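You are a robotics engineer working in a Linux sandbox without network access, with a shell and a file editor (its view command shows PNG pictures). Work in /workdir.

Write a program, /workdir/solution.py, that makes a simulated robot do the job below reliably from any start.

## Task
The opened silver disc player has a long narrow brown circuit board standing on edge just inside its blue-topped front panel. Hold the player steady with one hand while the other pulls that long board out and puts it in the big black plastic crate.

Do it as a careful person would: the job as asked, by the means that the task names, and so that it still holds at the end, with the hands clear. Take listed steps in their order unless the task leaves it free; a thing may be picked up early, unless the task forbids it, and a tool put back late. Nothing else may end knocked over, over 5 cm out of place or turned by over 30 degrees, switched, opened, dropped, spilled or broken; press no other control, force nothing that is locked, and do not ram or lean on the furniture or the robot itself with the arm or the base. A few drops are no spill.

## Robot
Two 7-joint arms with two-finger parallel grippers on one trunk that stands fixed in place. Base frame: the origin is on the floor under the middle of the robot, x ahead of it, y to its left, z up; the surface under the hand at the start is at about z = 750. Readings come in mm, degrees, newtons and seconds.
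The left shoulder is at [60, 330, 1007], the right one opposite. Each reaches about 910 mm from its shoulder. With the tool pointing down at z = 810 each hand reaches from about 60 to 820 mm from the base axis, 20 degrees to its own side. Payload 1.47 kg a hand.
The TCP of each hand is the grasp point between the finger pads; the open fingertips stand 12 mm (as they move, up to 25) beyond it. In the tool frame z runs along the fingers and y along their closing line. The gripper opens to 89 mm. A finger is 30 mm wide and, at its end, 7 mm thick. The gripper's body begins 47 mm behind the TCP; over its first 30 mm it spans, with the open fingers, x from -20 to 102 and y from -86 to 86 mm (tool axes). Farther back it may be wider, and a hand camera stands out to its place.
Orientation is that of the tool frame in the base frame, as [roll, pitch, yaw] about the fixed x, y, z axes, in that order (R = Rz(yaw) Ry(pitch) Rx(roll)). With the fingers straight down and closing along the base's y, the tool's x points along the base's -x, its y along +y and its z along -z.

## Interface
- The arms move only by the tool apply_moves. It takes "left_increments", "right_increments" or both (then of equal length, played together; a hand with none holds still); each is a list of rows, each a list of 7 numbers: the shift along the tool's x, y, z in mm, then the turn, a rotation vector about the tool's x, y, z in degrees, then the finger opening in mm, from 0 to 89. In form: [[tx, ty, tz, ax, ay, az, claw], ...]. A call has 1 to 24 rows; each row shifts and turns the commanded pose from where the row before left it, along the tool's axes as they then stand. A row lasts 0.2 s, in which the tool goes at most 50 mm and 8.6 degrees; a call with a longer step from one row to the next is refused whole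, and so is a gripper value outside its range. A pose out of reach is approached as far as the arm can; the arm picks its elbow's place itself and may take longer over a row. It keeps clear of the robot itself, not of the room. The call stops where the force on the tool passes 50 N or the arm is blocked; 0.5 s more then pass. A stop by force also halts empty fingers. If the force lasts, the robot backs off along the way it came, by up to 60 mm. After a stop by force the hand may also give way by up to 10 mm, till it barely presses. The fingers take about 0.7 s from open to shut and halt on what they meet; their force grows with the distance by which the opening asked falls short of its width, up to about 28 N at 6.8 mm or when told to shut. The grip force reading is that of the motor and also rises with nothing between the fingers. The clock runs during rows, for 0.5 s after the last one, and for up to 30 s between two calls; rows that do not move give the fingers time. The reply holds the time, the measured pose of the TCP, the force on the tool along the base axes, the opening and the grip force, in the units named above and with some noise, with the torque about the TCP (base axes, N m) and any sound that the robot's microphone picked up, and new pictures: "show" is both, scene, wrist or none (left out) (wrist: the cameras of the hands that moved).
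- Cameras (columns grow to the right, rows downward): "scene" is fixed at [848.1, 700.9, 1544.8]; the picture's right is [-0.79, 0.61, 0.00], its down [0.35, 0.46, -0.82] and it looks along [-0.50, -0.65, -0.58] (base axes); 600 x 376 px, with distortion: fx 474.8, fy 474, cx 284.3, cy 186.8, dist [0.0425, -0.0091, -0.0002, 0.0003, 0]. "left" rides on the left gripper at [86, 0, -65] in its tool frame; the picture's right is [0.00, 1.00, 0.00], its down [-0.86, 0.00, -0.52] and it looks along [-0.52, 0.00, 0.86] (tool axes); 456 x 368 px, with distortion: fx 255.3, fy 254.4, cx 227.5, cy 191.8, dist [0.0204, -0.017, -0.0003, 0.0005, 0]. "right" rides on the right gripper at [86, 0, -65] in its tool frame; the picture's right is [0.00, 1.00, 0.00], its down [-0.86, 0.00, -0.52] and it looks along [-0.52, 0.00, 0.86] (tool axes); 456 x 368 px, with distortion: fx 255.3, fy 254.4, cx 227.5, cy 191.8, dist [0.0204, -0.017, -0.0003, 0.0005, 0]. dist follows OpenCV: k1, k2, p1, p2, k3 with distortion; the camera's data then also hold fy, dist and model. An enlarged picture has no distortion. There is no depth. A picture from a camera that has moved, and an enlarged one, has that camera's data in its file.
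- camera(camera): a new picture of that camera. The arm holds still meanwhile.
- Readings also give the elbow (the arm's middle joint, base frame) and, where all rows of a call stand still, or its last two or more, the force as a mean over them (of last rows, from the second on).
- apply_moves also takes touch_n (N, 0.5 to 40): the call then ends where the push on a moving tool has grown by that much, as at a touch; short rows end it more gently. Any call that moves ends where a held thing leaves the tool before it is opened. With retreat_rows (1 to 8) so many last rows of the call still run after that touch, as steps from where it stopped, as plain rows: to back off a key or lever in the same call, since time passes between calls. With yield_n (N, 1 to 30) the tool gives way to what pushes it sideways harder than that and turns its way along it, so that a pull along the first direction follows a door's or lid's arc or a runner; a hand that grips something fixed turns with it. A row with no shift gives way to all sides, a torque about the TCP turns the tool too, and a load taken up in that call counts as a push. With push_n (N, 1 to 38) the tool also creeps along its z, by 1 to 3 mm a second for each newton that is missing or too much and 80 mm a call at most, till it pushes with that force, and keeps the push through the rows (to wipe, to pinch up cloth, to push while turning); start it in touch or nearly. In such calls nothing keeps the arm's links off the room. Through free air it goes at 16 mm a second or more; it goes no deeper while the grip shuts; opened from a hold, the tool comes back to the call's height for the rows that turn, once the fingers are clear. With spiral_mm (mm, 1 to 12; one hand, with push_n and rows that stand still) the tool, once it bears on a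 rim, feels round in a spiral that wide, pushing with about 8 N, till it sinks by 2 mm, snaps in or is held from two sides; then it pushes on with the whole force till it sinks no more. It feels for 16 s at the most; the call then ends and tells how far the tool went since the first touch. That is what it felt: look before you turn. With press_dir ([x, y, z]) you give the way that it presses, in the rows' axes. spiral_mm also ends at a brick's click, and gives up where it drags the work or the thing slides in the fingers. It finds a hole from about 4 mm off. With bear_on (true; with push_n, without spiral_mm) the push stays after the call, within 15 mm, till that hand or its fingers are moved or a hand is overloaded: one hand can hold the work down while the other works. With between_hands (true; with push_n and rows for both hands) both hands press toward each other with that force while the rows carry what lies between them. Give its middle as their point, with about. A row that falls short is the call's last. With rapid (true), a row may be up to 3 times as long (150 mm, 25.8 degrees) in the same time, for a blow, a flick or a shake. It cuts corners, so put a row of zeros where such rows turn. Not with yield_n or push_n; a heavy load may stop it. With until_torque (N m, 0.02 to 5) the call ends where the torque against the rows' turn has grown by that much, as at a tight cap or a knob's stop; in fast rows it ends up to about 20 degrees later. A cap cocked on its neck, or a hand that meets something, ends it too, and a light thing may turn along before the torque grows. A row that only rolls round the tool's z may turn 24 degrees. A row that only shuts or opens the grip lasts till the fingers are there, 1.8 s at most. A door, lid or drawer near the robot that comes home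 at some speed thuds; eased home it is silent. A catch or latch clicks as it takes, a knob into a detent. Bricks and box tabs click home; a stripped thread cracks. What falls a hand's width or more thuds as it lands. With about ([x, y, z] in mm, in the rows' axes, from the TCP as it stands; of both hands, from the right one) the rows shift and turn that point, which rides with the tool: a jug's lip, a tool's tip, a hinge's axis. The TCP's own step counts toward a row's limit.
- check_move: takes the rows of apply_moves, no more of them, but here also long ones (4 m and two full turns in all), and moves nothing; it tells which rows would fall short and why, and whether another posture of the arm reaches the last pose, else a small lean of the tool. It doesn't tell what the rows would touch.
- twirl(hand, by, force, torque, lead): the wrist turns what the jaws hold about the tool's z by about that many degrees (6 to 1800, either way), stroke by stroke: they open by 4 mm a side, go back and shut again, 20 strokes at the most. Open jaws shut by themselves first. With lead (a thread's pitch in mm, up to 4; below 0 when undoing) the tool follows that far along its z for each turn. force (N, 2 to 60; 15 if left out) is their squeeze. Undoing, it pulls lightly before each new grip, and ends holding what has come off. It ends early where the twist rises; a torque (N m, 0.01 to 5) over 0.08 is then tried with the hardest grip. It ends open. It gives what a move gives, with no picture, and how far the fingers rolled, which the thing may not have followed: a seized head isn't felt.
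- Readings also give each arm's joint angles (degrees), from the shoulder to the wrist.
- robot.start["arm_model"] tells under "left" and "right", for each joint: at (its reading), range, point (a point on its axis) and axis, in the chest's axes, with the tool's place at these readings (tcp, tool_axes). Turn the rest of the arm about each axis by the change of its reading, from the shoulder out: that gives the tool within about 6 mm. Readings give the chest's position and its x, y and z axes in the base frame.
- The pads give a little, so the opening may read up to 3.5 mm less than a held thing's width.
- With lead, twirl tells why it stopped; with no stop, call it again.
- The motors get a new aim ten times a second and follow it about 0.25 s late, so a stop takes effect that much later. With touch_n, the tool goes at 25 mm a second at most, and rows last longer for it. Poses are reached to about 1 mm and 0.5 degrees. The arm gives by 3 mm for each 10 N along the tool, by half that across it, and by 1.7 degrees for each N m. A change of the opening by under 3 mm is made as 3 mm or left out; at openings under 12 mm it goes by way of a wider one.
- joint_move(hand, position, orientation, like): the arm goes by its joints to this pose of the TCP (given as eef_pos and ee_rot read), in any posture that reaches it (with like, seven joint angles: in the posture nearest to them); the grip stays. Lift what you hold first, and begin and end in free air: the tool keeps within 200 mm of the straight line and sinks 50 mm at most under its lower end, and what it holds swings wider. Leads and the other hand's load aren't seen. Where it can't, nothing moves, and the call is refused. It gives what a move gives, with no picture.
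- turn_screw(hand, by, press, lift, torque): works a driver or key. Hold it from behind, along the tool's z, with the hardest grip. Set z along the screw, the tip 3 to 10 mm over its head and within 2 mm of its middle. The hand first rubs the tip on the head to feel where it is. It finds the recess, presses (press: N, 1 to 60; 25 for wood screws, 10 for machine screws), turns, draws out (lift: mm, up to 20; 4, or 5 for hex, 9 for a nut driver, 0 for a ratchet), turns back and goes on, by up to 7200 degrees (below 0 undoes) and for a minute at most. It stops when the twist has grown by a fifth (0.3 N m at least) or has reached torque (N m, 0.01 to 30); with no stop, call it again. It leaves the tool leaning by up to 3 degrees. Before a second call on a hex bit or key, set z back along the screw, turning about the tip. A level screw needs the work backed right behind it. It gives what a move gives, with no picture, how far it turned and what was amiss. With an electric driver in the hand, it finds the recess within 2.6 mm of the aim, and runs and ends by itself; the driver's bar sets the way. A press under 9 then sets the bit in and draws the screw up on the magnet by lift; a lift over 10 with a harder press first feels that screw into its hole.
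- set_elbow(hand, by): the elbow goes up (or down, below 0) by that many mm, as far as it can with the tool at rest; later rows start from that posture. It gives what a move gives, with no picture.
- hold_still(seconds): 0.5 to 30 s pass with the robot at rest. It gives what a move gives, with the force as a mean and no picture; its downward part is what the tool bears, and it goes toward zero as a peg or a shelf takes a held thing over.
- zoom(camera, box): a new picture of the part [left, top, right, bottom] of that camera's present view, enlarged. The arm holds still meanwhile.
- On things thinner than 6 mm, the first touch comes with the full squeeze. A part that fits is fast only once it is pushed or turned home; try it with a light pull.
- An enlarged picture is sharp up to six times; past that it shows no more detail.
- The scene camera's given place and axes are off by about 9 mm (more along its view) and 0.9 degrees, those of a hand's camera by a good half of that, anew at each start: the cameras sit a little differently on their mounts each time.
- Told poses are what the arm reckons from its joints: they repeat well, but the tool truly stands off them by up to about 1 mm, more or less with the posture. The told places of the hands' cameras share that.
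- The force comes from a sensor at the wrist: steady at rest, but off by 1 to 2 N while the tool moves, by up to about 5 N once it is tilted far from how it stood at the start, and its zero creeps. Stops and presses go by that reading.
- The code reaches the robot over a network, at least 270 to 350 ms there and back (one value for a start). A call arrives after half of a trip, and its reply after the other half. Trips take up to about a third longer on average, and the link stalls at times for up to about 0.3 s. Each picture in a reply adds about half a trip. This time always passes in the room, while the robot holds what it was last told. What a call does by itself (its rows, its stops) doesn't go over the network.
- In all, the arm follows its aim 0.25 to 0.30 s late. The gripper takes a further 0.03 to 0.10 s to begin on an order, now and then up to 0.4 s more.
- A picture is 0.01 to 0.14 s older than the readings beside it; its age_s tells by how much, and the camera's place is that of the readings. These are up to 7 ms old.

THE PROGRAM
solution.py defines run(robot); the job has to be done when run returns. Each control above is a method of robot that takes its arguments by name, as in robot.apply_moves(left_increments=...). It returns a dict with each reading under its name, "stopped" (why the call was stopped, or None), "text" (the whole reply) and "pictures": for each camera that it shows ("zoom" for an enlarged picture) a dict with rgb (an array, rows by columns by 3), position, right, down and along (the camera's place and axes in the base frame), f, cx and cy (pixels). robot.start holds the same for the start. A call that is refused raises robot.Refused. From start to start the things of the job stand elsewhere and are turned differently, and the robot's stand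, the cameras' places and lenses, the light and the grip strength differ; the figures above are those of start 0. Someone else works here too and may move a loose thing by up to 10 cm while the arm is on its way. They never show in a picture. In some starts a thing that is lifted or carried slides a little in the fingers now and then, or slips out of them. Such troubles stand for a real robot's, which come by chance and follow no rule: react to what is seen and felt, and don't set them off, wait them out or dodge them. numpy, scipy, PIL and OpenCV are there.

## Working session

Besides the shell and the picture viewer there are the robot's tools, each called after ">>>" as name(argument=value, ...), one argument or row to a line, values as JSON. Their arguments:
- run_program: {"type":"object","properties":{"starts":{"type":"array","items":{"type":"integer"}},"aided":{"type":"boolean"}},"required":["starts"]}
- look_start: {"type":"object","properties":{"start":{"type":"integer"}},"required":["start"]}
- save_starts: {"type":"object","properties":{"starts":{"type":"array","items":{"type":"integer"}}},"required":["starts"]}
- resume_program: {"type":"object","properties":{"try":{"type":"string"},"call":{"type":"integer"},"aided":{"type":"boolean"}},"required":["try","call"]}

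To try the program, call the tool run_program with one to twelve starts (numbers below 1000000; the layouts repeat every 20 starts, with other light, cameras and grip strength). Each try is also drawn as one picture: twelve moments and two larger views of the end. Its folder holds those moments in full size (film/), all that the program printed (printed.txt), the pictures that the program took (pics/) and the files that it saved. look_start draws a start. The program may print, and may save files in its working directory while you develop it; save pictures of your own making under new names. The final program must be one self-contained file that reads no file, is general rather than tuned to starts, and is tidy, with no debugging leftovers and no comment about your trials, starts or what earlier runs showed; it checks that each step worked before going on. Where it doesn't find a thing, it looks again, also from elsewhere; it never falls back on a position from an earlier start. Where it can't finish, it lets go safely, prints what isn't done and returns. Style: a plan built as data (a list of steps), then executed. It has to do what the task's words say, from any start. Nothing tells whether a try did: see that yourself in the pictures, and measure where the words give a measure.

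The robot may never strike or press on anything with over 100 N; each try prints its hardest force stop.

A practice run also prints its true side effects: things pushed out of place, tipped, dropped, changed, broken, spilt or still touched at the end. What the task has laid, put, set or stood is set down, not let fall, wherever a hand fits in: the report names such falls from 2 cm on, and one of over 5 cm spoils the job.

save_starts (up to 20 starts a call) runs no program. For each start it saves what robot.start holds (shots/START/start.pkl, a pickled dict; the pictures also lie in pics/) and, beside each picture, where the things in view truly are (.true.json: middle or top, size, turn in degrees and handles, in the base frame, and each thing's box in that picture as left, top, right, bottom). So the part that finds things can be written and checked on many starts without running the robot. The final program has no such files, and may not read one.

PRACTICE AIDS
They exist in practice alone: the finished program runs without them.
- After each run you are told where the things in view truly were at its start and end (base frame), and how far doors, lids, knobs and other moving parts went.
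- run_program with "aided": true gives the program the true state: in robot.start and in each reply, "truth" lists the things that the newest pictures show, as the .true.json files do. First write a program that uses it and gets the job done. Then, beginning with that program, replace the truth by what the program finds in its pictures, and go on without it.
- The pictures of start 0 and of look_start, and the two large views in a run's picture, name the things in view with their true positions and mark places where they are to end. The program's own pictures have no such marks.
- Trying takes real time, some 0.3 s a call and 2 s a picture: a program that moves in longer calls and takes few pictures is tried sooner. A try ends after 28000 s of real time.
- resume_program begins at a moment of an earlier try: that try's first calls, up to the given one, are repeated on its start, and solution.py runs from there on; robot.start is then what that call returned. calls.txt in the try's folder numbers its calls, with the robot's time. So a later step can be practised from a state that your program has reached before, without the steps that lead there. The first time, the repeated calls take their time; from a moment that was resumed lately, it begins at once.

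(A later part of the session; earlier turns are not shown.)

>>> run_program(
  starts=[140,100],
  aided=true,
)

```text
start 140: the program ran to its end; ended at 85 s after 40 calls; force stops 0; side effects: front board is still touched; picture: runs/046_start140/film.png
truly, at the start (base frame, mm): opened disc player middle [434.0, 288.0, 778.0], turned 124.0 degrees; long front panel board middle [483.0, 230.0, 781.0], turned 124.0 degrees; plastic crate middle [450.0, -133.0, 835.0], turned 180.0 degrees; white loom plug middle [328.0, 277.0, 770.0], turned 124.0 degrees; green logic board middle [331.0, 226.0, 766.0], turned 124.0 degrees
truly, at the end (base frame, mm): opened disc player middle [434.0, 288.0, 778.0], turned 124.0 degrees; long front panel board middle [481.0, 234.0, 792.0], turned 123.0 degrees; plastic crate middle [450.0, -133.0, 835.0], turned 180.0 degrees; power supply board middle [524.0, 361.0, 772.0], turned 124.0 degrees; red wiring loom middle [385.0, 349.0, 772.0]; green logic board middle [332.0, 226.0, 766.0], turned 124.0 degrees; adapter cover middle [722.0, 166.0, 787.0], turned 85.0 degrees; wall adapter middle [715.0, 159.0, 761.0], turned 85.0 degrees; tied cable bundle middle [440.0, 580.0, 756.0], turned 115.0 degrees; video tape mechanism middle [783.0, 552.0, 807.0], turned 99.0 degrees; slim hard drive middle [956.0, 229.0, 788.0], turned -133.0 degrees; video recorder chassis middle [913.0, 572.0, 874.0], turned 99.0 degrees; medium transformer middle [680.0, -80.0, 774.0], turned 105.0 degrees; recorder main board middle [917.0, 568.0, 867.0], turned 99.0 degrees
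truly, parts that move: fan rotor turns from 0 (shut) to 360 (open) degrees: 0 at the start, 0 to 0 on the way, 0 at the end
spot 800.0034191172844
0:5.5(0/0/0/0/0) 800.1 [-3.8 -8.8 17. ] 2.0 [-0.04, -0.02, -0.17]
1:7.4(0/0/0/?/7) 800.0 [-3.6 -7.4 16.9] 2.0 [-0.08, -0.09, -0.08]
8:0.2(0/0/0/?/10) 799.9 [ -4.2 -10.5  18.8] 2.0 [-0.09, -0.01, -0.11]
before open [374.5 368.4 799.9] [0.7 2.1 1. ]
after [373.8 367.7 799.2] [ 0.2 -0.1  0. ]
Done: the board lies in the crate.

start 100: the program ran to its end; ended at 82 s after 40 calls; force stops 0; side effects: front board is still touched; picture: runs/046_start100/film.png
truly, at the start (base frame, mm): opened disc player middle [434.0, 288.0, 778.0], turned 124.0 degrees; long front panel board middle [483.0, 230.0, 781.0], turned 124.0 degrees; plastic crate middle [450.0, -132.0, 835.0], turned -180.0 degrees
truly, at the end (base frame, mm): opened disc player middle [434.0, 289.0, 778.0], turned 124.0 degrees; long front panel board middle [480.0, 235.0, 793.0], turned 122.0 degrees; plastic crate middle [450.0, -132.0, 835.0], turned -180.0 degrees; power supply board middle [524.0, 362.0, 772.0], turned 124.0 degrees; red wiring loom middle [385.0, 350.0, 772.0]; green logic board middle [331.0, 228.0, 766.0], turned 124.0 degrees; adapter cover middle [722.0, 166.0, 787.0], turned 85.0 degrees; wall adapter middle [715.0, 159.0, 761.0], turned 85.0 degrees; tied cable bundle middle [440.0, 580.0, 756.0], turned 115.0 degrees; video tape mechanism middle [783.0, 552.0, 807.0], turned 99.0 degrees; slim hard drive middle [956.0, 229.0, 788.0], turned -133.0 degrees; disc loader frame middle [971.0, 234.0, 765.0], turned -133.0 degrees; video recorder chassis middle [913.0, 572.0, 874.0], turned 99.0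 degrees; recorder main board middle [917.0, 569.0, 867.0], turned 99.0 degrees; medium transformer middle [680.0, -80.0, 774.0], turned 105.0 degrees; power cord connector middle [1022.0, 455.0, 789.0], turned 99.0 degrees
truly, parts that move: fan rotor turns from 0 (shut) to 360 (open) degrees: 0 at the start, 0 to 0 on the way, 0 at the end
spot 800.057218145264
0:4.2(0/0/0/0/4) 799.4 [-3.5 -8.8 17. ] 1.9 [-0.01, -0.03, -0.04]
6:0.5(0/0/0/?/7) 799.3 [-3.4 -8.7 17.1] 1.9 [-0.01, -0.06, 0.0]
9:0.1(0/0/0/?/12) 799.3 [-3.3 -8.5 17. ] 1.9 [-0.06, 0.02, 0.02]
before open [373.7 369.  799.3] [1.2 2.1 2. ]
after [373.3 367.5 797.9] [ 0.3 -0.8 -0.2]
Done: the board lies in the crate.
```

```bash
cd /workdir && ls && cat mk.sh && wc -l src/*.py && ls runs 2>/dev/null | tail -5
```

```text
dev
mk.sh
old
pics
runs
shots
solution.py
src
start0
#!/bin/bash
cd /workdir; cat src/[a-h]_*.py > solution.py; for f in "$@"; do cat dev/$f.py >> solution.py; done; python -m pyflakes solution.py 2>/dev/null | head; python -c "import ast;ast.parse(open('solution.py').read())"
   16 src/a_head.py
   80 src/b_geom.py
   38 src/c_models.py
  249 src/d_vision.py
   97 src/e_room.py
  240 src/f_plan.py
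  149 src/g_hand.py
  357 src/h_job.py
 1226 total
044_start7
044_start9
045_start140
046_start100
046_start140
```

```bash
cd /workdir && cat src/a_head.py src/b_geom.py src/c_models.py
```

```text
"""Pull the long board out of the opened disc player and set it down in the crate.

One hand pinches a wall of the player and presses it onto the table. The board stands too
close behind the front panel for a finger, so the other hand takes it by the stiff loop of
wire at its end. Lengths are in mm, angles in degrees, poses in the base frame.
"""
import itertools
from collections import Counter, namedtuple

import cv2
import numpy as np
from scipy.spatial.transform import Rotation

X, Y, Z = np.eye(3)
TABLE = 750.0


# ---------------------------------------------------------------- geometry

def turn(axis, degrees):
    return Rotation.from_rotvec(np.asarray(axis, float) * degrees, degrees=True).as_matrix()


def heading(vector):
    return float(np.degrees(np.arctan2(vector[1], vector[0])))


def wrap(degrees):
    return (degrees + 180.0) % 360.0 - 180.0


def unit(vector):
    return vector / np.maximum(np.linalg.norm(vector, axis=-1, keepdims=True), 1e-9)


def rotation_vector(matrix):
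    return Rotation.from_matrix(matrix).as_rotvec(degrees=True)


def polyline(corners, spacing):
    """Evenly spaced points along a line through the corners."""
    corners = np.array(corners, float)
    lengths = np.r_[0, np.cumsum(np.linalg.norm(np.diff(corners, axis=0), axis=1))]
    places = np.arange(0, lengths[-1], spacing)
    return np.column_stack([np.interp(places, lengths, column) for column in corners.T])


class Pose:
    """A frame: its origin p, and its axes as the columns of R."""

    def __init__(self, p, R):
        self.p, self.R = np.array(p, float), np.array(R, float)

    def __call__(self, points):
        return np.asarray(points, float) @ self.R.T + self.p

    def __matmul__(self, other):
        return Pose(self(other.p), self.R @ other.R)

    def inverse(self):
        return Pose(-self.p @ self.R, self.R.T)

    def shifted(self, shift):
        return Pose(self.p + shift, self.R)

    def turned(self, axis, degrees):
        """Turned about one of its own axes."""
        return Pose(self.p, self.R @ turn(axis, degrees))

    def nudged(self, step):
        """Shifted by step[:3] and turned about its origin by the rotation vector step[3:]."""
        return Pose(self.p + step[:3], turn(step[3:], 1) @ self.R)

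    def backed(self, distance):
        return self.shifted(-distance * self.R[:, 2])

    def at_height(self, z):
        return self.shifted((z - self.p[2]) * Z)

    def gap(self, other):
        """The distance and the angle between two poses."""
        return (np.linalg.norm(other.p - self.p),
                np.linalg.norm(rotation_vector(self.R.T @ other.R)))

    @property
    def yaw(self):
        return heading(self.R[:, 0])


def pointing_down(point, yaw, tilt=0.0):
    """A tool pose with its x heading along yaw; a positive tilt swings the fingers that way."""
    return Pose(point, turn(Z, yaw) @ turn(X, 180) @ turn(Y, tilt))


def on_table(pose):
    return Pose([*pose.p[:2], TABLE], turn(Z, pose.yaw))


# ---------------------------------------------------------------- what the things look like

# A level rectangle in a thing's own frame, and the cue that sets it off from what is round it.
Face = namedtuple("Face", "cue x y z")

# period: the turn after which it looks the same; freedom: how far a fit may shift and turn it;
# proof: how many edge points a picture must confirm for the thing to count as found.
Model = namedtuple("Model", "name faces period freedom proof")
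STANDING = np.array([50.0, 50.0, 1.0, 0.05, 0.05, 10.0])
LOOSE = np.array([50.0, 50.0, 25.0, 30.0, 30.0, 10.0])

# The player's frame lies on the table under its middle; x runs from the front panel to the rear.
PLAYER = Model("disc player", [
    Face("blue", (-108, -88), (-175, 175), 56),
    Face("ochre", (-58, 77), (-157.5, -72.5), 11),
    Face("green", (-54, 66), (80, 160), 11),
], 360, STANDING, 40)

# The crate's frame lies on the table under its middle; x runs along its length.
CRATE = Model("crate", [
    Face("light", (-185, 185), (-148, -139), 172),
    Face("light", (-185, 185), (139, 148), 172),
    Face("light", (-198.5, -189), (-135, 135), 172),
    Face("light", (189, 198.5), (-135, 135), 172),
    *(Face("dark", (x - 12.5, x + 12.5), (y - 12.5, y + 12.5), 13)
      for x in 42.6 * np.arange(-3.5, 4) for y in 48.4 * np.arange(-2, 3)),
], 180, STANDING, 120)

# The board's frame lies in its middle; z stands out of the face that carries the wire loop,
# y runs away from the loop's end, and x points to the edge that is lowest in the player.
BOARD = Model("board", [Face("ochre", (-19, 19), (-160, 160), 0)], 180, LOOSE, 16)
SLOT = Pose([-87, -4, 31], turn(Y, 90))
LOOP = polyline([[-8.5, -149, 1], [-21, -149, 1], [-26.5, -153, 6], [-21, -159.5, 17],
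                 [-9, -163.5, 22], [1, -164, 22], [25, -163, 17]], 2.0)
LOOP_WAY = turn(X, 36) @ Z
LOOP_THICKNESS = 5.0
```

```bash
cd /workdir && cat src/d_vision.py src/e_room.py
```

```text
# ---------------------------------------------------------------- seeing

def colour_cues(rgb):
    """Maps from 0 to 1: how blue, ochre, green, light, dark or like a white wire a pixel is."""
    smooth = cv2.GaussianBlur(rgb, (0, 0), 0.8)
    neutral = np.median(smooth.reshape(-1, 3), axis=0) + 1
    r, g, b = np.moveaxis(smooth * neutral.mean() / neutral, 2, 0)
    total = r + g + b + 15
    light = np.clip(0.6 + np.log(total / (3 * neutral.mean() + 15)), 0, 1)
    ridge = cv2.morphologyEx(np.log(b + 10), cv2.MORPH_TOPHAT, np.ones((9, 9)))
    cues = {
        "blue": ((b - np.maximum(r, g)) / total - 0.02) / 0.05 * (smooth.min(axis=2) < 205),
        "ochre": ((np.minimum(r, g) - b) / total - 0.02) / 0.09,
        "green": ((g - np.maximum(r, b)) / total - 0.02) / 0.07,
        "light": light,
        "dark": 1 - light,
        "wire": cv2.dilate(ridge, np.ones((3, 3))),
    }
    return {name: np.clip(cue, 0, 1).astype(np.float32) for name, cue in cues.items()}


def read(image, pixels):
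    """The image's values at an array of (column, row) places."""
    flat = pixels.reshape(pixels.shape[0], -1, 2).astype(np.float32)
    values = cv2.remap(image, flat, None, cv2.INTER_LINEAR, borderMode=cv2.BORDER_REPLICATE)
    return values.reshape(pixels.shape[:-1] + image.shape[2:])


class Mount:
    """How far a camera sits off its told place (shift and turn), and how sure that is."""

    def __init__(self, shift, angle):
        self.error = np.zeros(6)
        self.weight = np.diag(1 / np.repeat([shift, angle], 3) ** 2)


class View:
    """One picture together with the camera that took it."""

    def __init__(self, picture, mount):
        self.rgb = np.asarray(picture["rgb"], np.float32)
        self.cues = colour_cues(self.rgb)
        self.mount = mount
        self.told = Pose(picture["position"],
                         np.column_stack([picture[k] for k in ("right", "down", "along")]))
        self.focal = np.array([picture["f"], picture.get("fy", picture["f"])])
        self.centre = np.array([picture["cx"], picture["cy"]])
        self.dist = picture.get("dist", [0.0] * 5)

    def camera(self, error=None):
        return self.told @ Pose(np.zeros(3), np.eye(3)).nudged(
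            self.mount.error if error is None else error)

    def project(self, points, error=None):
        q = self.camera(error).inverse()(points)
        x, y = np.moveaxis(np.clip(q[..., :2] / np.maximum(q[..., 2:], 1.0), -2, 2), -1, 0)
        k1, k2, p1, p2, k3 = self.dist
        r2 = np.minimum(x * x + y * y, 2.0)
        radial = 1 + r2 * (k1 + r2 * (k2 + r2 * k3))
        u = x * radial + 2 * p1 * x * y + p2 * (r2 + 2 * x * x)
        v = y * radial + 2 * p2 * x * y + p1 * (r2 + 2 * y * y)
        return np.stack([u, v], axis=-1) * self.focal + self.centre

    def shows(self, pixels, margin=3):
        size = np.array(self.rgb.shape[1::-1])
        return np.all((pixels >= margin) & (pixels < size - margin), axis=-1)

    def contrast(self, cue, plane):
        """The cue on a grid of points, less its mean in their neighbourhood; 0 out of sight."""
        pixels = self.project(plane)
        seen = self.shows(pixels).astype(np.float32)
        values = read(self.cues[cue], pixels) * seen
        around = cv2.blur(values, (31, 31)) / np.maximum(cv2.blur(seen, (31, 31)), 1e-3)
        return (values - around) * seen


def corners(face, grow=0.0):
    (x0, x1), (y0, y1) = np.add([face.x, face.y], [-grow, grow])
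    return np.array([[x0, y0, face.z], [x1, y0, face.z], [x1, y1, face.z], [x0, y1, face.z]])


def stencil(faces, yaw, cell):
    """A kernel that gives the faces' mean less the mean of a band round them."""
    half = int(max(np.hypot(*corners(f).T[:2]).max() for f in faces) / cell) + 5
    masks = np.zeros((2, 2 * half + 1, 2 * half + 1), np.uint8)
    for (mask, grow), face in itertools.product(zip(masks, (0, 9)), faces):
        shape = (corners(face, grow - cell / 2) @ turn(Z, yaw).T)[:, :2] / cell + half
        cv2.fillConvexPoly(mask, np.int32(shape * 16), 255, cv2.LINE_AA, 4)
    inside, band = masks[0], cv2.subtract(masks[1], masks[0])
    return np.float32(inside / inside.sum() - band / band.sum())


def search(views, model, height=TABLE, near=None, cell=4.0):
    """The place and yaw at that height where the model suits the pictures best."""
    low, high = ((0, -750), (950, 750)) if near is None else (near.p[:2] - 380, near.p[:2] + 380)
    gx, gy = np.meshgrid(*(np.arange(a, b, cell) for a, b in zip(low, high)))
    layers = []
    for (cue, z), faces in itertools.groupby(model.faces, lambda f: (f.cue, f.z)):
        plane = np.stack([gx, gy, np.full_like(gx, height + z)], axis=-1)
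        layers.append((list(faces), sum(view.contrast(cue, plane) for view in views)))
    if near is None:
        yaws, allowed = np.arange(0, model.period, 3), True
    else:
        yaws = near.yaw + np.arange(-39, 40, 3)
        allowed = np.hypot(gx - near.p[0], gy - near.p[1]) < 150
    best = (-np.inf, None)
    for yaw in yaws:
        score = allowed * sum(
            cv2.filter2D(values, -1, stencil(faces, yaw, cell), borderType=cv2.BORDER_CONSTANT)
            for faces, values in layers)
        at = np.unravel_index(np.argmax(score), score.shape)
        if score[at] > best[0]:
            best = (score[at], Pose([gx[at], gy[at], height], turn(Z, yaw)))
    return best[1]


def outline(model):
    """Points along the faces' edges, with the edges' directions, the ways out and the cues."""
    rows = []
    for face in model.faces:
        for a, b in zip(corners(face), np.roll(corners(face), -1, axis=0)):
            length, along = np.linalg.norm(b - a), unit(b - a)
            count = 0 if length < 15 else max(2, int(length / 13))
            rows += [(a + (b - a) * (i + 0.5) / count, along, np.cross(along, Z), face.cue)
                     for i in range(count)]
    return [np.array(column) for column in zip(*rows)]


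def find_edges(view, model, pose, error, reach):
    """Seeks each outline point's edge within reach (mm). Gives the points that have one,
    the pixels where it lies, its normals in the picture, and the picture's scale there."""
    points, along, out, cues = outline(model)
    pixels, ahead, outside = (view.project(pose(points + d), error) for d in (0, along, out))
    tangent = ahead - pixels
    scale = np.linalg.norm(tangent, axis=1)
    normal = unit(tangent[:, ::-1] * [1, -1])
    normal *= np.sign(np.sum(normal * (outside - pixels), axis=1))[:, None]
    limit = np.clip(reach * scale, 2.5, 26)[:, None]
    steps = np.arange(-int(limit.max()) - 4, int(limit.max()) + 4.1, 0.5)
    grid = (pixels[:, None, None] + steps[:, None, None] * normal[:, None, None]
            + np.linspace(-3.5, 3.5, 7)[:, None] * tangent[:, None, None])
    slope = np.linalg.norm(np.gradient(read(view.rgb, grid).mean(axis=2), axis=1), axis=2)
    cue = np.zeros_like(slope)
    for name in set(cues):
        cue[cues == name] = read(view.cues[name], grid[cues == name]).mean(axis=2)
    fall = (np.roll(cue, 5, axis=1) - np.roll(cue, -5, axis=1)) * (np.abs(steps) <= limit)
    best = np.argmax(np.sqrt(slope) * fall, axis=1)
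    offset = steps[best]
    for _ in range(3):
        weight = slope ** 2 * np.exp(-0.5 * (steps - offset[:, None]) ** 2) + 1e-9
        offset = weight @ steps / weight.sum(axis=1)
    found = pixels + offset[:, None] * normal
    least = np.where(np.isin(cues, ("light", "dark")), 0.06, 0.3)
    good = (fall[np.arange(len(best)), best] > least) & view.shows(found) & view.shows(pixels)
    return points[good], found[good], normal[good], scale[good]


def fit(views, model, pose, learn=False):
    """Fits the model's pose, and the mount of the one camera that took the views, to the edges.
    Gives the pose and the number of edge points that agree with it in each view."""
    mount, start, error = views[0].mount, pose, views[0].mount.error.copy()
    size = 12 + 3 * len(views)
    prior = np.zeros((size, size))
    prior[:6, :6], prior[6:12, 6:12] = np.diag(model.freedom ** -2), mount.weight
    prior[12:, 12:] = np.diag(np.repeat([0.6] * (len(views) - 1) + [0.1], 3) ** -2.0)
    wobble = np.zeros((len(views), 3))
    for reach in (14, 14, 9, 5, 3, 2):
        edges = [find_edges(v, model, pose.shifted(w), error, reach) for v, w in zip(views, wobble)]
        for _ in range(4):
            turned = rotation_vector(pose.R @ start.R.T)
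            system, agree = prior.copy(), []
            pull = -prior @ np.r_[pose.p - start.p, turned, error - mount.error, wobble.ravel()]
            for i, (view, (points, found, normal, scale)) in enumerate(zip(views, edges)):
                def miss(step):
                    placed = pose.nudged(step[:6]).shifted(wobble[i])(points)
                    pixels = view.project(placed, error + step[6:])
                    return np.sum((pixels - found) * normal, axis=1) / np.hypot(0.45, 0.4 * scale)
                now = miss(np.zeros(12))
                slopes = np.zeros((len(now), size))
                slopes[:, :12] = np.array([miss(d) - now for d in np.eye(12) * 0.01]).T / 0.01
                slopes[:, 12 + 3 * i:15 + 3 * i] = slopes[:, :3]
                weighted = slopes.T / (1 + (now / (0.5 * reach)) ** 2) ** 2
                system += weighted @ slopes
                pull -= weighted @ now
                agree.append(int(np.sum(np.abs(now) < 1.5)))
            step = np.linalg.solve(system, pull)
            pose, error = pose.nudged(step[:6]), error + step[6:12]
            wobble += step[12:].reshape(-1, 3)
    if learn:
        mount.error, mount.weight = error, np.linalg.inv(np.linalg.inv(system)[6:12, 6:12])
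    return pose, agree


def best_fit(views, model, guesses):
    """Of the fits that start at the guesses, the one that most edge points agree with.
    In a close match the earlier guess wins."""
    fits = [fit(views, model, guess) for guess in guesses]
    return fits[np.argmax([sum(agree) - place for place, (_, agree) in enumerate(fits)])]


class Standing:
    """A thing that stands on the table, followed from picture to picture."""

    def __init__(self, model):
        self.model, self.pose, self.views = model, None, []

    def follow(self, view, learn=False):
        """Takes in a new picture and tells whether it shows the thing."""
        guesses = [search([view], self.model, near=self.pose)]
        if self.pose is not None:
            guesses.insert(0, on_table(self.pose))
        pose, (agree,) = best_fit([view], self.model, guesses)
        if agree < self.model.proof:
            return False
        self.refine(pose, view, learn)
        return True

    def still_there(self, view):
        """Takes in a picture that may show only a part of the thing, if it has it where it was."""
        pose, (agree,) = fit([view], self.model, on_table(self.pose))
        if agree < self.model.proof / 2 or max(pose.gap(self.pose)) > 12:
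            return False
        self.refine(pose, view)
        return True

    def refine(self, pose, view, learn=False):
        """Earlier pictures of the same camera help, unless the thing has been moved since."""
        if self.pose is None or np.any(np.greater(pose.gap(self.pose), (15, 2))):
            self.views = []
        self.views.append(view)
        views = [earlier for earlier in self.views if earlier.mount is view.mount]
        self.pose, _ = fit(views[-4:], self.model, on_table(pose), learn)


def find_board(views, slot):
    """The pose of the board wherever it stands or lies, or None if it is not to be seen."""
    guesses = [slot] + [search(views, BOARD, TABLE + height) for height in (15, 55, 110, 170)]
    rough, _ = best_fit(views, BOARD, guesses)
    along = sorted(range(-100, 101, 25), key=abs)
    shifts = [-15 * Z, -30 * Z, *np.outer(along, rough.R[:, 1])]
    pose, agree = best_fit(views, BOARD, map(rough.shifted, shifts))
    if sorted(agree)[-2] < BOARD.proof:
        return None

    def wire_shown(way_round):
        return sum(read(view.cues["wire"], view.project(way_round(LOOP))).mean() for view in views)

    return max((pose.turned(Y, a).turned(Z, b) for a in (0, 180) for b in (0, 180)), key=wire_shown)


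# ---------------------------------------------------------------- what is in the way

RIM, CRATE_FLOOR, CRATE_INSIDE = TABLE + 170, TABLE + 12, np.array([189.0, 139.0])
PLAYER_TOP, ABOVE_PLAYER, ABOVE_CRATE = TABLE + 56, TABLE + 130, RIM + 70
HEADROOM = 65.0

# Boxes as ranges of x, y and z in each thing's own frame.
PLAYER_BOXES = np.array([
    [(-108, -88), (-175, 175), (0, 56)], [(100, 102), (-175, 175), (0, 52)],
    [(-88, 102), (-175, -173), (0, 25)], [(-88, 102), (173, 175), (0, 40)],
    [(-88, 102), (-175, 175), (0, 2)],
    [(-58, 77), (-158, -72), (0, 11)], [(-42, 72), (-157, -85), (0, 34)],
    [(-54, 66), (80, 160), (0, 11)], [(-42, 62), (85, 158), (0, 24)],
], float)
CRATE_BOXES = np.array([
    [(-200, -189), (-150, 150), (0, 170)], [(189, 200), (-150, 150), (0, 170)],
    [(-200, 200), (-150, -139), (0, 170)], [(-200, 200), (139, 150), (0, 170)],
    *([x, y, (0, 170)] for x in ((-200, -175), (175, 200)) for y in ((-150, -125), (125, 150))),
], float)
SLAB_BOXES = np.array([[(-19, 19), (-160, 160), (-1, 1)]], float)


def skin(box, spacing):
    """Points all over a box's surface."""
    axes = [np.linspace(a, b, int(np.ceil((b - a) / spacing)) + 1) for a, b in box]
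    points = np.array(list(itertools.product(*axes)))
    return points[np.any((points == points.min(axis=0)) | (points == points.max(axis=0)), axis=1)]


BOARD_SHAPE = np.vstack([skin(SLAB_BOXES[0], 19), LOOP, skin([(22, 28), (-167, -158), (12, 22)], 10)])
FINGER = np.vstack([skin([(-15, 15), (0, 7), (-41, 0)], 3.75),
                    skin([(-8, 8), (7, 14.5), (-41, -8)], 4),
                    skin([(-14, 14), (0, 17), (-55, -41)], 9),
                    *(polyline([[x, 15, -43], [x, 52, -78]], 5) for x in (-8, 8))])
HAND_BODY = np.vstack([skin(box, 19) for box in (
    [(-27, 27), (-55, 55), (-75, -47)], [(-38, 38), (-55, 55), (-150, -60)],
    [(-70, -38), (-22, 22), (-125, -75)], [(70, 104), (-16, 16), (-82, -48)],
    [(-38, 38), (-38, 38), (-250, -150)])])


def tip_length(opening):
    """How far the fingertips stand beyond the TCP."""
    return 25.0 - 13.0 * (opening / 89.0) ** 2


def fingers(opening):
    finger = FINGER + [0, opening / 2, tip_length(opening)]
    return np.vstack([finger, finger * [1, -1, 1]])


def clearance(points, *solids):
    """The least distance from the points to the solids, each a pose with its boxes."""
    least = np.inf
    for pose, boxes in solids:
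        local = pose.inverse()(points)[:, None]
        beyond = np.maximum(boxes[..., 0] - local, local - boxes[..., 1])
        distance = np.linalg.norm(np.maximum(beyond, 0), axis=2) + np.minimum(beyond.max(axis=2), 0)
        least = min(least, distance.min())
    return least


def within_crate(points, crate, spare=0.0):
    """Whether the points, seen from above, all lie inside the crate's walls."""
    return np.all(np.abs(crate.inverse()(points)[:, :2]) < CRATE_INSIDE + spare)


def find_swing(view, tool, in_hand, player):
    """None while the picture shows the board about where it was gripped. Else its new place in
    the hand: its loop may have swung between the pads, and its far end may have sunk."""
    pieces = np.array([corners(Face("ochre", (-19, 19), (y, y + 20), 0)) for y in range(-160, 160, 20)])
    evidence = view.cues["ochre"] - 0.3
    fingertips = tool(fingers(8)[fingers(8)[:, 2] > -31])
    look_alikes = [player(corners(face, grow=10)) for face in PLAYER.faces if face.cue == "ochre"]
    for ignored in (fingertips, *look_alikes):
        cv2.fillConvexPoly(evidence, cv2.convexHull(np.int32(view.project(ignored))), 0)
    sinking = unit(np.cross(tool.R[2], in_hand.R[:, 1]))

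    def swung(swing, sag):
        return Pose(15 * Z, turn(sinking, sag) @ turn(Y, swing)) @ in_hand.shifted(-15 * Z)

    def shown(angles):
        placed, mask = (tool @ swung(*angles))(pieces), np.zeros(evidence.shape, np.uint8)
        ahead = view.camera().inverse()(placed)[..., 2].min(axis=1) > 20
        for piece in np.int32(view.project(placed[ahead])):
            cv2.fillConvexPoly(mask, piece, 1)
        return np.sum(mask * evidence) - 8 * abs(angles[1])

    coarse = max(itertools.product(range(-140, 141, 4), range(0, 41, 4)), key=shown)
    best = max(itertools.product(*(range(angle - 3, angle + 4) for angle in coarse)), key=shown)
    if shown(best) > max(shown((0, 0)), 0) + 400:
        far_end_moved = np.linalg.norm(swung(*best)(160 * Y) - in_hand(160 * Y))
        return swung(*best) if far_end_moved > HEADROOM - 15 else None
    if shown((0, 0)) < -1000:
        raise Slipped("the board is not to be seen in the fingers")
    return None
```

```bash
cd /workdir && cat src/f_plan.py src/g_hand.py
```

```text
# ---------------------------------------------------------------- choosing a grip

# widths: what the gripper may read when it holds; slack: how far short a touch may stop it;
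# in_hand: the held board's pose in the tool's frame; firm: whether it will do for a long way.
Grip = namedtuple("Grip", "merit pose opening widths slack on_loop in_hand firm", defaults=[True])
ON_LOOP = Pose([-13, -162, 20], np.column_stack([LOOP_WAY, np.cross(X, LOOP_WAY), X]))
MOST_LEAN = 56


def pinched(tool, board):
    """The loop in the tool's frame, and how far inside the pads' outline each point of it lies."""
    wire = tool.inverse()(board(LOOP))
    return wire, np.minimum(15 - np.abs(wire[:, 0]), 25 - wire[:, 2])


def loop_grip(tool, board, rolled, solids):
    """The pinch of the loop near that pose, which turns the board as rolled is turned, or None.
    It is the firmer the more wire it covers and the more that wire bends between the pads."""
    wire, cover = pinched(tool, board)
    if np.clip(cover, 0, 8).sum() < 30:
        return None
    between = wire[cover > -LOOP_THICKNESS / 2, 1]
    opening = max(14.0, np.ptp(between) + LOOP_THICKNESS + 7)
    tool = tool.shifted(tool.R[:, 1] * (between.min() + between.max()) / 2)
    room = min(clearance(tool(fingers(opening)), *solids, (board, SLAB_BOXES)),
               clearance(tool(fingers(LOOP_THICKNESS)), (board, SLAB_BOXES)))
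    pivot = LOOP[cover > 0].mean(axis=0)
    held = rolled.shifted(board(pivot) - rolled(pivot))
    wire, cover = pinched(tool, held)
    bite = np.clip(cover, 0, 8).sum()
    if room < 1 or bite < 30:
        return None
    bend = np.sqrt(abs(np.linalg.eigvalsh(np.cov(wire[cover > 0, ::2].T))[0]))
    merit = min(bite, 110) + 25 * min(bend, 2.2) + 15 * min(room, 3) - opening
    return Grip(merit, tool, opening, (2, 7), 5, True, tool.inverse() @ held)


def loop_grips(board, solids):
    """Pinches of the wire loop by its flat sides. A board that only leans may also be gripped
    as if it stood upright; the pinch then rolls it up, which costs some of its hold."""
    lean = round(np.degrees(np.arctan2(board.R[2, 2], -board.R[2, 0])))
    for roll, tilt in itertools.product({0, lean if abs(lean) < MOST_LEAN else 0},
                                        (30, *range(25, -315, -10))):
        rolled = board.turned(Y, roll)
        on_loop = Pose(board(ON_LOOP.p), rolled.R @ ON_LOOP.R).turned(Y, tilt)
        if on_loop.R[2, 2] > -0.7:
            continue
        grips = [loop_grip(on_loop.shifted(on_loop.R @ [aside, 0, -back]), board, rolled, solids)
                 for aside in np.arange(-12, 12.1, 1.5) for back in range(6, 21, 2)]
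        if any(grips):
            best = max(filter(None, grips), key=lambda grip: grip.merit)
            roomiest = max((best.pose.shifted(off * best.pose.R[:, 1]) for off in (0, -1, 1)),
                           key=lambda pose: clearance(pose(fingers(best.opening)), *solids))
            for half_turn in (0, 180):
                yield best._replace(merit=best.merit - abs(tilt - 25) / 2 - half_turn / 10,
                                    pose=roomiest.turned(Z, half_turn), firm=abs(roll) < 28,
                                    in_hand=Pose([0, 0, 0], turn(Z, half_turn)) @ best.in_hand)


def edge_grips(board, solids):
    """Pinches across the width of a board that lies about flat, square to it or leaning."""
    face_up = board if board.R[2, 2] > 0 else board.turned(Y, 180)
    if face_up.R[2, 2] < np.cos(np.radians(45)):
        return
    for along, quarter_turn in itertools.product(range(-120, 121, 30), (-90, 90)):
        on_face = Pose(face_up([0, along, 0]), face_up.R).turned(X, 180).turned(Z, quarter_turn)
        grips = []
        for lean, (opening, depth) in itertools.product((0, -15, 15), ((49.0, 6.0), (45.0, 4.0))):
            reach = depth + 19 * abs(np.sin(np.radians(lean)))
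            pose = on_face.turned(X, lean).backed(tip_length(opening) - reach)
            above, below = (clearance(pose.backed(back)(fingers(opening)), *solids)
                            for back in (depth + 2, 0))
            free_below = below > 1 and pose(fingers(opening))[:, 2].min() > TABLE
            if above > 1.5 and (lean == 0 or free_below):
                merit = 300 + opening + 8 * np.clip(below, -2, 3) - abs(lean) - abs(along) / 3
                grips.append(Grip(merit, pose, opening, (33, 41), depth + 4, False,
                                  pose.inverse() @ board))
        yield from sorted(grips, key=lambda grip: grip.merit)[-1:]


def face_grips(board, solids):
    """Pinches of the faces of a board that stands on edge with room on both sides."""
    upright = board if board.R[2, 0] < 0 else board.turned(Z, 180)
    if upright.R[2, 0] > -np.cos(np.radians(50)):
        return
    for along, half_turn in itertools.product(range(-120, 121, 30), (0, 180)):
        on_edge = Pose(upright([-19, along, 0]), np.roll(upright.R, -1, axis=1)).turned(Z, half_turn)
        grips = []
        for opening, depth in itertools.product((14.0, 20.0), (12, 20)):
            pose = on_edge.backed(tip_length(opening) - depth)
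            room = clearance(pose(fingers(opening)), *solids)
            if room > 2:
                merit = 270 + opening + depth + 3 * min(room, 8) - abs(along) / 3
                grips.append(Grip(merit, pose, opening, (0.5, 5), depth - 8, False,
                                  pose.inverse() @ board))
        yield from sorted(grips, key=lambda grip: grip.merit)[-1:]


def way_in(hand, pose):
    """Poses that lead from above the crate's rim to just short of a grip."""
    ahead = hand.within_reach(pose.backed(120), spare=0)
    return [hand.within_reach(ahead.at_height(max(ahead.p[2], ABOVE_CRATE))), ahead, pose.backed(45)]


def gets_to(hand, grip, solids):
    """Whether the hand can come down to the grip and go up again without meeting anything."""
    high, ahead, short = way_in(hand, grip.pose)
    lift = hand.rising(grip.pose, ABOVE_CRATE - grip.pose.p[2])
    if not all(map(hand.reaches, [high, ahead, short, grip.pose, *lift])):
        return False
    open_hand = np.vstack([HAND_BODY, fingers(89)])
    return (all(clearance(pose(open_hand), *solids) > 8 for pose in hand.way(high, ahead, 20))
            and all(clearance(pose(HAND_BODY), *solids) > 4
                    for pose in [*hand.way(ahead, grip.pose, 20), *hand.way(grip.pose, lift[-1], 20)]))


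def choose_grip(hands, board, player, crate, missed=()):
    """The hand, the grip and the route by which the board gets to the crate best, or None.
    The first of the hands and of the routes is preferred; grips that have missed are avoided."""
    solids = (player.pose, PLAYER_BOXES), (crate.pose, CRATE_BOXES)

    def worth(choice):
        hand, grip, routes = choice
        misses = sum(grip.pose.gap(pose)[0] < 40 and grip.pose.R[:, 2] @ pose.R[:, 2] > 0.992
                     for pose in missed)
        rank = hands.index(hand) + routes_for(grip).index(routes)
        return grip.merit - 100 * misses - 50 * rank - 0.05 * abs(hand.twist(grip.pose))

    grips = [grip for kind in (edge_grips, face_grips, loop_grips) for grip in kind(board, solids)]
    choices = [(hand, grip, routes) for hand, grip in itertools.product(hands, grips)
               if gets_to(hand, grip, solids) for routes in routes_for(grip)]
    for hand, grip, routes in sorted(choices, key=worth, reverse=True):
        route = best_route(routes, hand, grip.pose, grip, player, crate)
        if route:
            return hand, grip, route
    return None


def choose_hold(hand, player):
    """Where this hand pinches the player's rear wall: as near to the loop's end as it gets
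    without crossing the other arm, and no deeper than the red lead and the sockets allow."""
    crosses = hand.side * player.R[1, 1] > 0
    places = [(-125, 43), (10, 50), (125, 62)][int(crosses):]
    spots = (pointing_down(player([101, y, z]), player.yaw - 90 * np.sign(y), tilt)
             for y, z in places for tilt in (0, 22, -22))
    return next((spot for spot in spots
                 if hand.reaches(spot, spare=5) and hand.reaches(spot.backed(100), spare=5)), None)


# ---------------------------------------------------------------- choosing a route

# goal: the thing that takes the board; height: how high the board's lowest point travels;
# stations: the tool's poses over the goal, entering it, inside it and down, in the goal's frame.
Route = namedtuple("Route", "goal height stations")


def layings(board):
    """Orientations with the board's length level: spun about the vertical and rolled a little."""
    along = board.R[:, 1]
    level = turn(unit(np.cross(Z, along)), np.degrees(np.arcsin(along[2]))) @ board.R
    rolled = [level @ turn(Y, roll) for roll in (-24, -12, 0, 12, 24)]
    return [turn(Z, spin) @ axes for spin in range(-180, 180, 3) for axes in rolled]


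def into_crate(hand, board, grip, player, crate):
    """Ways to lay the board on the crate's floor, each with its merit."""
    load = grip.in_hand(BOARD_SHAPE)
    everything = np.vstack([load, fingers(grip.opening)[::5], HAND_BODY])

    def centred(pose, points):
        local = crate.pose.inverse()(pose(points))
        return pose.shifted(crate.pose.R @ ((local.min(0) + local.max(0)) * [-0.5, -0.5, 0]))

    def room(points):
        return clearance(points, (crate.pose, CRATE_BOXES))

    for laid in layings(board):
        down = Pose(crate.pose.p, laid) @ grip.in_hand.inverse()
        down = down.shifted((CRATE_FLOOR - down(everything)[:, 2].min()) * Z)
        sunk = everything[down(everything)[:, 2] < RIM + 15]
        down = centred(down, sunk)
        if not hand.reaches(down) or not within_crate(down(sunk), crate.pose):
            continue
        shifts = [[0, 0, 0]] + [7 * turn(Z, way) @ X for way in range(0, 360, 45)]
        down = max((down.shifted(shift) for shift in shifts), key=lambda pose: room(pose(sunk)))
        entry = centred(down, load)
        entered = entry.shifted((RIM - entry(load)[:, 2].max()) * Z)
        over = entry.shifted((RIM + HEADROOM - entry(load)[:, 2].min()) * Z)
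        stations = [over, entered, down.at_height(entered.p[2] - 25), down]
        least = min(room(pose(everything)) for pose in stations[1:])
        if least > 6:
            yield min(least, 60) + 10 * laid[2, 2], Route(crate, RIM + HEADROOM, stations)


def across_player(hand, board, grip, player, crate):
    """Ways to lay the board across the player's walls, where its edges are free for a better
    grip, each with its merit."""
    solids = (player.pose, PLAYER_BOXES), (crate.pose, CRATE_BOXES)
    whole_hand = np.vstack([HAND_BODY, fingers(grip.opening + 10)])
    for laid in layings(board):
        crossing = abs(laid[:, 1] @ player.pose.R[:, 0])
        if abs(laid[2, 2]) > 0.3 and crossing > 0.85:
            lying = Pose(player.pose([-4, 0, PLAYER_TOP - TABLE + 19 * abs(laid[2, 0])]), laid)
            down = lying @ grip.in_hand.inverse()
            stations = [down.shifted(up * Z) for up in (HEADROOM, 32, 24, 0)]
            if all(clearance(pose(whole_hand), *solids) > 10 for pose in stations):
                merit = 20 * (abs(laid[2, 2]) + crossing)
                yield merit, Route(player, PLAYER_TOP + HEADROOM, stations)


def routes_for(grip):
    return (into_crate, across_player) if grip.firm else (across_player, into_crate)


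def way_up(hand, tool, grip, route):
    """Poses that lift the held board to the height at which it travels."""
    return hand.rising(tool, route.height - (tool @ grip.in_hand)(BOARD_SHAPE)[:, 2].min())


def best_route(routes, hand, tool, grip, player, crate):
    """The best of those routes that the hand can follow from the tool's pose, or None."""
    def worth(option):
        merit, route = option
        return merit - 0.04 * abs(hand.twist(route.stations[-1]) - hand.twist(tool))

    moved = np.vstack([grip.in_hand(BOARD_SHAPE), HAND_BODY])
    for _, route in sorted(routes(hand, tool @ grip.in_hand, grip, player, crate), key=worth)[::-1]:
        lift = way_up(hand, tool, grip, route)
        if route.goal is player:
            route.stations[0] = route.stations[0].at_height(max(route.stations[0].p[2], tool.p[2]))
        if not all(map(hand.reaches, lift + route.stations)):
            continue
        swept = np.array([pose(moved) for pose in hand.way(lift[-1], route.stations[0], 40)])
        if (swept[:, :len(BOARD_SHAPE), 0].min() > hand.shoulder[0] + 110
                and clearance(np.vstack(swept), (crate.pose, CRATE_BOXES)) > 10):
            frame = route.goal.pose.inverse()
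            return route._replace(stations=[frame @ pose for pose in route.stations])
    return None


# ---------------------------------------------------------------- the hands

class Setback(Exception):
    """A step did not work out."""


class Slipped(Setback):
    """The board is no longer in the fingers."""


class Hand:
    """One arm with its gripper and its camera."""

    CAMERA, CAMERA_TILT = np.array([86.0, 0.0, -65.0]), 31.0
    WRIST_BACK, WRIST_ASIDE, LONGEST_STRETCH = 247.0, 76.0, 642.0

    def __init__(self, robot, name, readings):
        self.robot, self.name, self.readings = robot, name, readings
        self.side = 1 if name == "left" else -1
        chest = Pose(readings["chest position"], np.transpose(readings["chest axes"]))
        self.shoulder = chest(readings["arm_model"][name]["point"][0])
        self.standby = pointing_down([350, 520 * self.side, 1120], -45 * self.side)
        self.mount = Mount(4.0, 0.4)
        self.opening = 89.0

    @property
    def pose(self):
        turned = Rotation.from_euler("xyz", self.readings[f"{self.name}_ee_rot"], degrees=True)
        return Pose(self.readings[f"{self.name}_eef_pos"], turned.as_matrix())

    @property
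    def width(self):
        return self.readings[f"{self.name}_gripper_width"]

    @property
    def force(self):
        return np.array(self.readings[f"{self.name}_force"], float)

    def twist(self, pose):
        """The tool's heading against the arm's, counted within the wrist's one turn."""
        bearing = heading(pose.backed(self.WRIST_BACK).p - self.shoulder)
        return wrap(pose.yaw - bearing + 20 * self.side) - 20 * self.side

    def reaches(self, pose, spare=0.0):
        x, y, z = pose.backed(self.WRIST_BACK).inverse()(self.shoulder)
        stretch = np.hypot(np.hypot(x, y) - self.WRIST_ASIDE, z)
        return (200 < stretch < self.LONGEST_STRETCH - spare
                and abs(self.twist(pose) + 15 * self.side) < 155)

    def inward(self, pose):
        """The level direction from the pose toward the shoulder."""
        return unit((self.shoulder - pose.p) * [1, 1, 0])

    def within_reach(self, pose, spare=12.0):
        """The pose, drawn toward the shoulder until the arm reaches it with some to spare."""
        drawn = (pose.shifted(distance * self.inward(pose)) for distance in range(0, 200, 3))
        return next((nearer for nearer in drawn if self.reaches(nearer, spare)), pose)

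    def rising(self, pose, rise):
        """Poses that go up as straight as the reach allows."""
        return [self.within_reach(pose.shifted(up * Z)) for up in np.linspace(0, max(rise, 0), 4)[1:]]

    def way(self, a, b, pace):
        """Poses along the straight line from a to b that never turn the wrist past its stop."""
        spin = self.twist(b) - self.twist(a)
        spin += wrap(b.yaw - a.yaw - spin)
        rest = rotation_vector(a.R.T @ turn(Z, -spin) @ b.R)
        count = int(max(a.gap(b)[0] / pace, (abs(spin) + np.linalg.norm(rest)) / 7.5)) + 1
        return [Pose(a.p + (b.p - a.p) * share, turn(Z, spin * share) @ a.R @ turn(rest, share))
                for share in np.arange(1, count + 1) / count]

    def play(self, steps, **options):
        """Plays shifts and turns in the tool's axes; tells whether a touch ended them."""
        rows = [[*map(float, step), float(self.opening)] for step in steps]
        for first in range(0, len(rows), 24):
            increments = {f"{self.name}_increments": rows[first:first + 24]}
            self.readings.update(self.robot.apply_moves(**increments, **options))
            stop = self.readings["stopped"]
            if stop and "left the tool" in stop:
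                raise Slipped("the board has slipped out of the fingers")
            if stop and "as much as was asked" not in stop:
                raise Setback(stop)
            if stop:
                return True
        return False

    def move(self, *goals, pace=40.0, **options):
        """Goes through the goals; tells whether a touch stopped it on the way."""
        poses = [self.pose]
        for goal in goals:
            poses += self.way(poses[-1], goal, pace)
        steps = [np.r_[a.inverse()(b.p), rotation_vector(a.R.T @ b.R)]
                 for a, b in zip(poses, poses[1:])]
        touched = self.play(steps, **options)
        if not touched and np.any(np.greater(self.pose.gap(goals[-1]), (10, 5))):
            self.raise_elbow()
            raise Setback(f"the {self.name} hand did not get where it was sent")
        return touched

    def raise_elbow(self):
        """The elbow sinks bit by bit as the arm works, until a joint runs into its stop."""
        self.readings.update(self.robot.set_elbow(hand=self.name, by=300))

    def stand_by(self):
        self.move(self.standby)
        self.raise_elbow()

    def push(self, shift, rows):
        """Shifts the aim, whether or not the hand can follow."""
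        self.play([np.r_[shift @ self.pose.R / rows, 0, 0, 0]] * rows)

    def press_down(self, force):
        """Presses with that force, and goes on pressing after the call."""
        down = list(map(float, -Z @ self.pose.R))
        self.play(np.zeros((8, 6)), push_n=force, press_dir=down, bear_on=True)

    def open(self, opening):
        self.opening = opening
        self.play(np.zeros((2, 6)))

    def shut(self, gives):
        """Shuts the fingers; a hand that gives centres itself on what they meet."""
        self.opening = 0.0
        if gives:
            self.play(np.zeros((12, 6)), yield_n=1)
        else:
            self.play(np.zeros((4, 6)))

    def withdraw(self, height):
        """Backs out along the fingers, then rises to that height."""
        if self.pose.p[2] < height - 25:
            self.move(self.pose.backed(25), pace=8)
            self.move(*self.rising(self.pose, height - self.pose.p[2]), pace=25)

    def look(self):
        return View(self.robot.camera(camera=self.name)["pictures"][self.name], self.mount)

    def look_at(self, target, yaw, lean, distance=350.0):
        """Takes a picture of the target from about the side of that yaw, leaning by so much."""
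        bearing = heading(target - self.shoulder)
        pose = pointing_down(target, bearing + np.clip(wrap(yaw - bearing), -120, 120),
                             self.CAMERA_TILT - lean)
        sight = pose.turned(Y, -self.CAMERA_TILT).R[:, 2]
        pose = pose.shifted(-distance * sight - pose.R @ self.CAMERA)
        self.opening = 89.0
        self.move(self.within_reach(pose.at_height(max(pose.p[2], ABOVE_CRATE))))
        return self.look()
```

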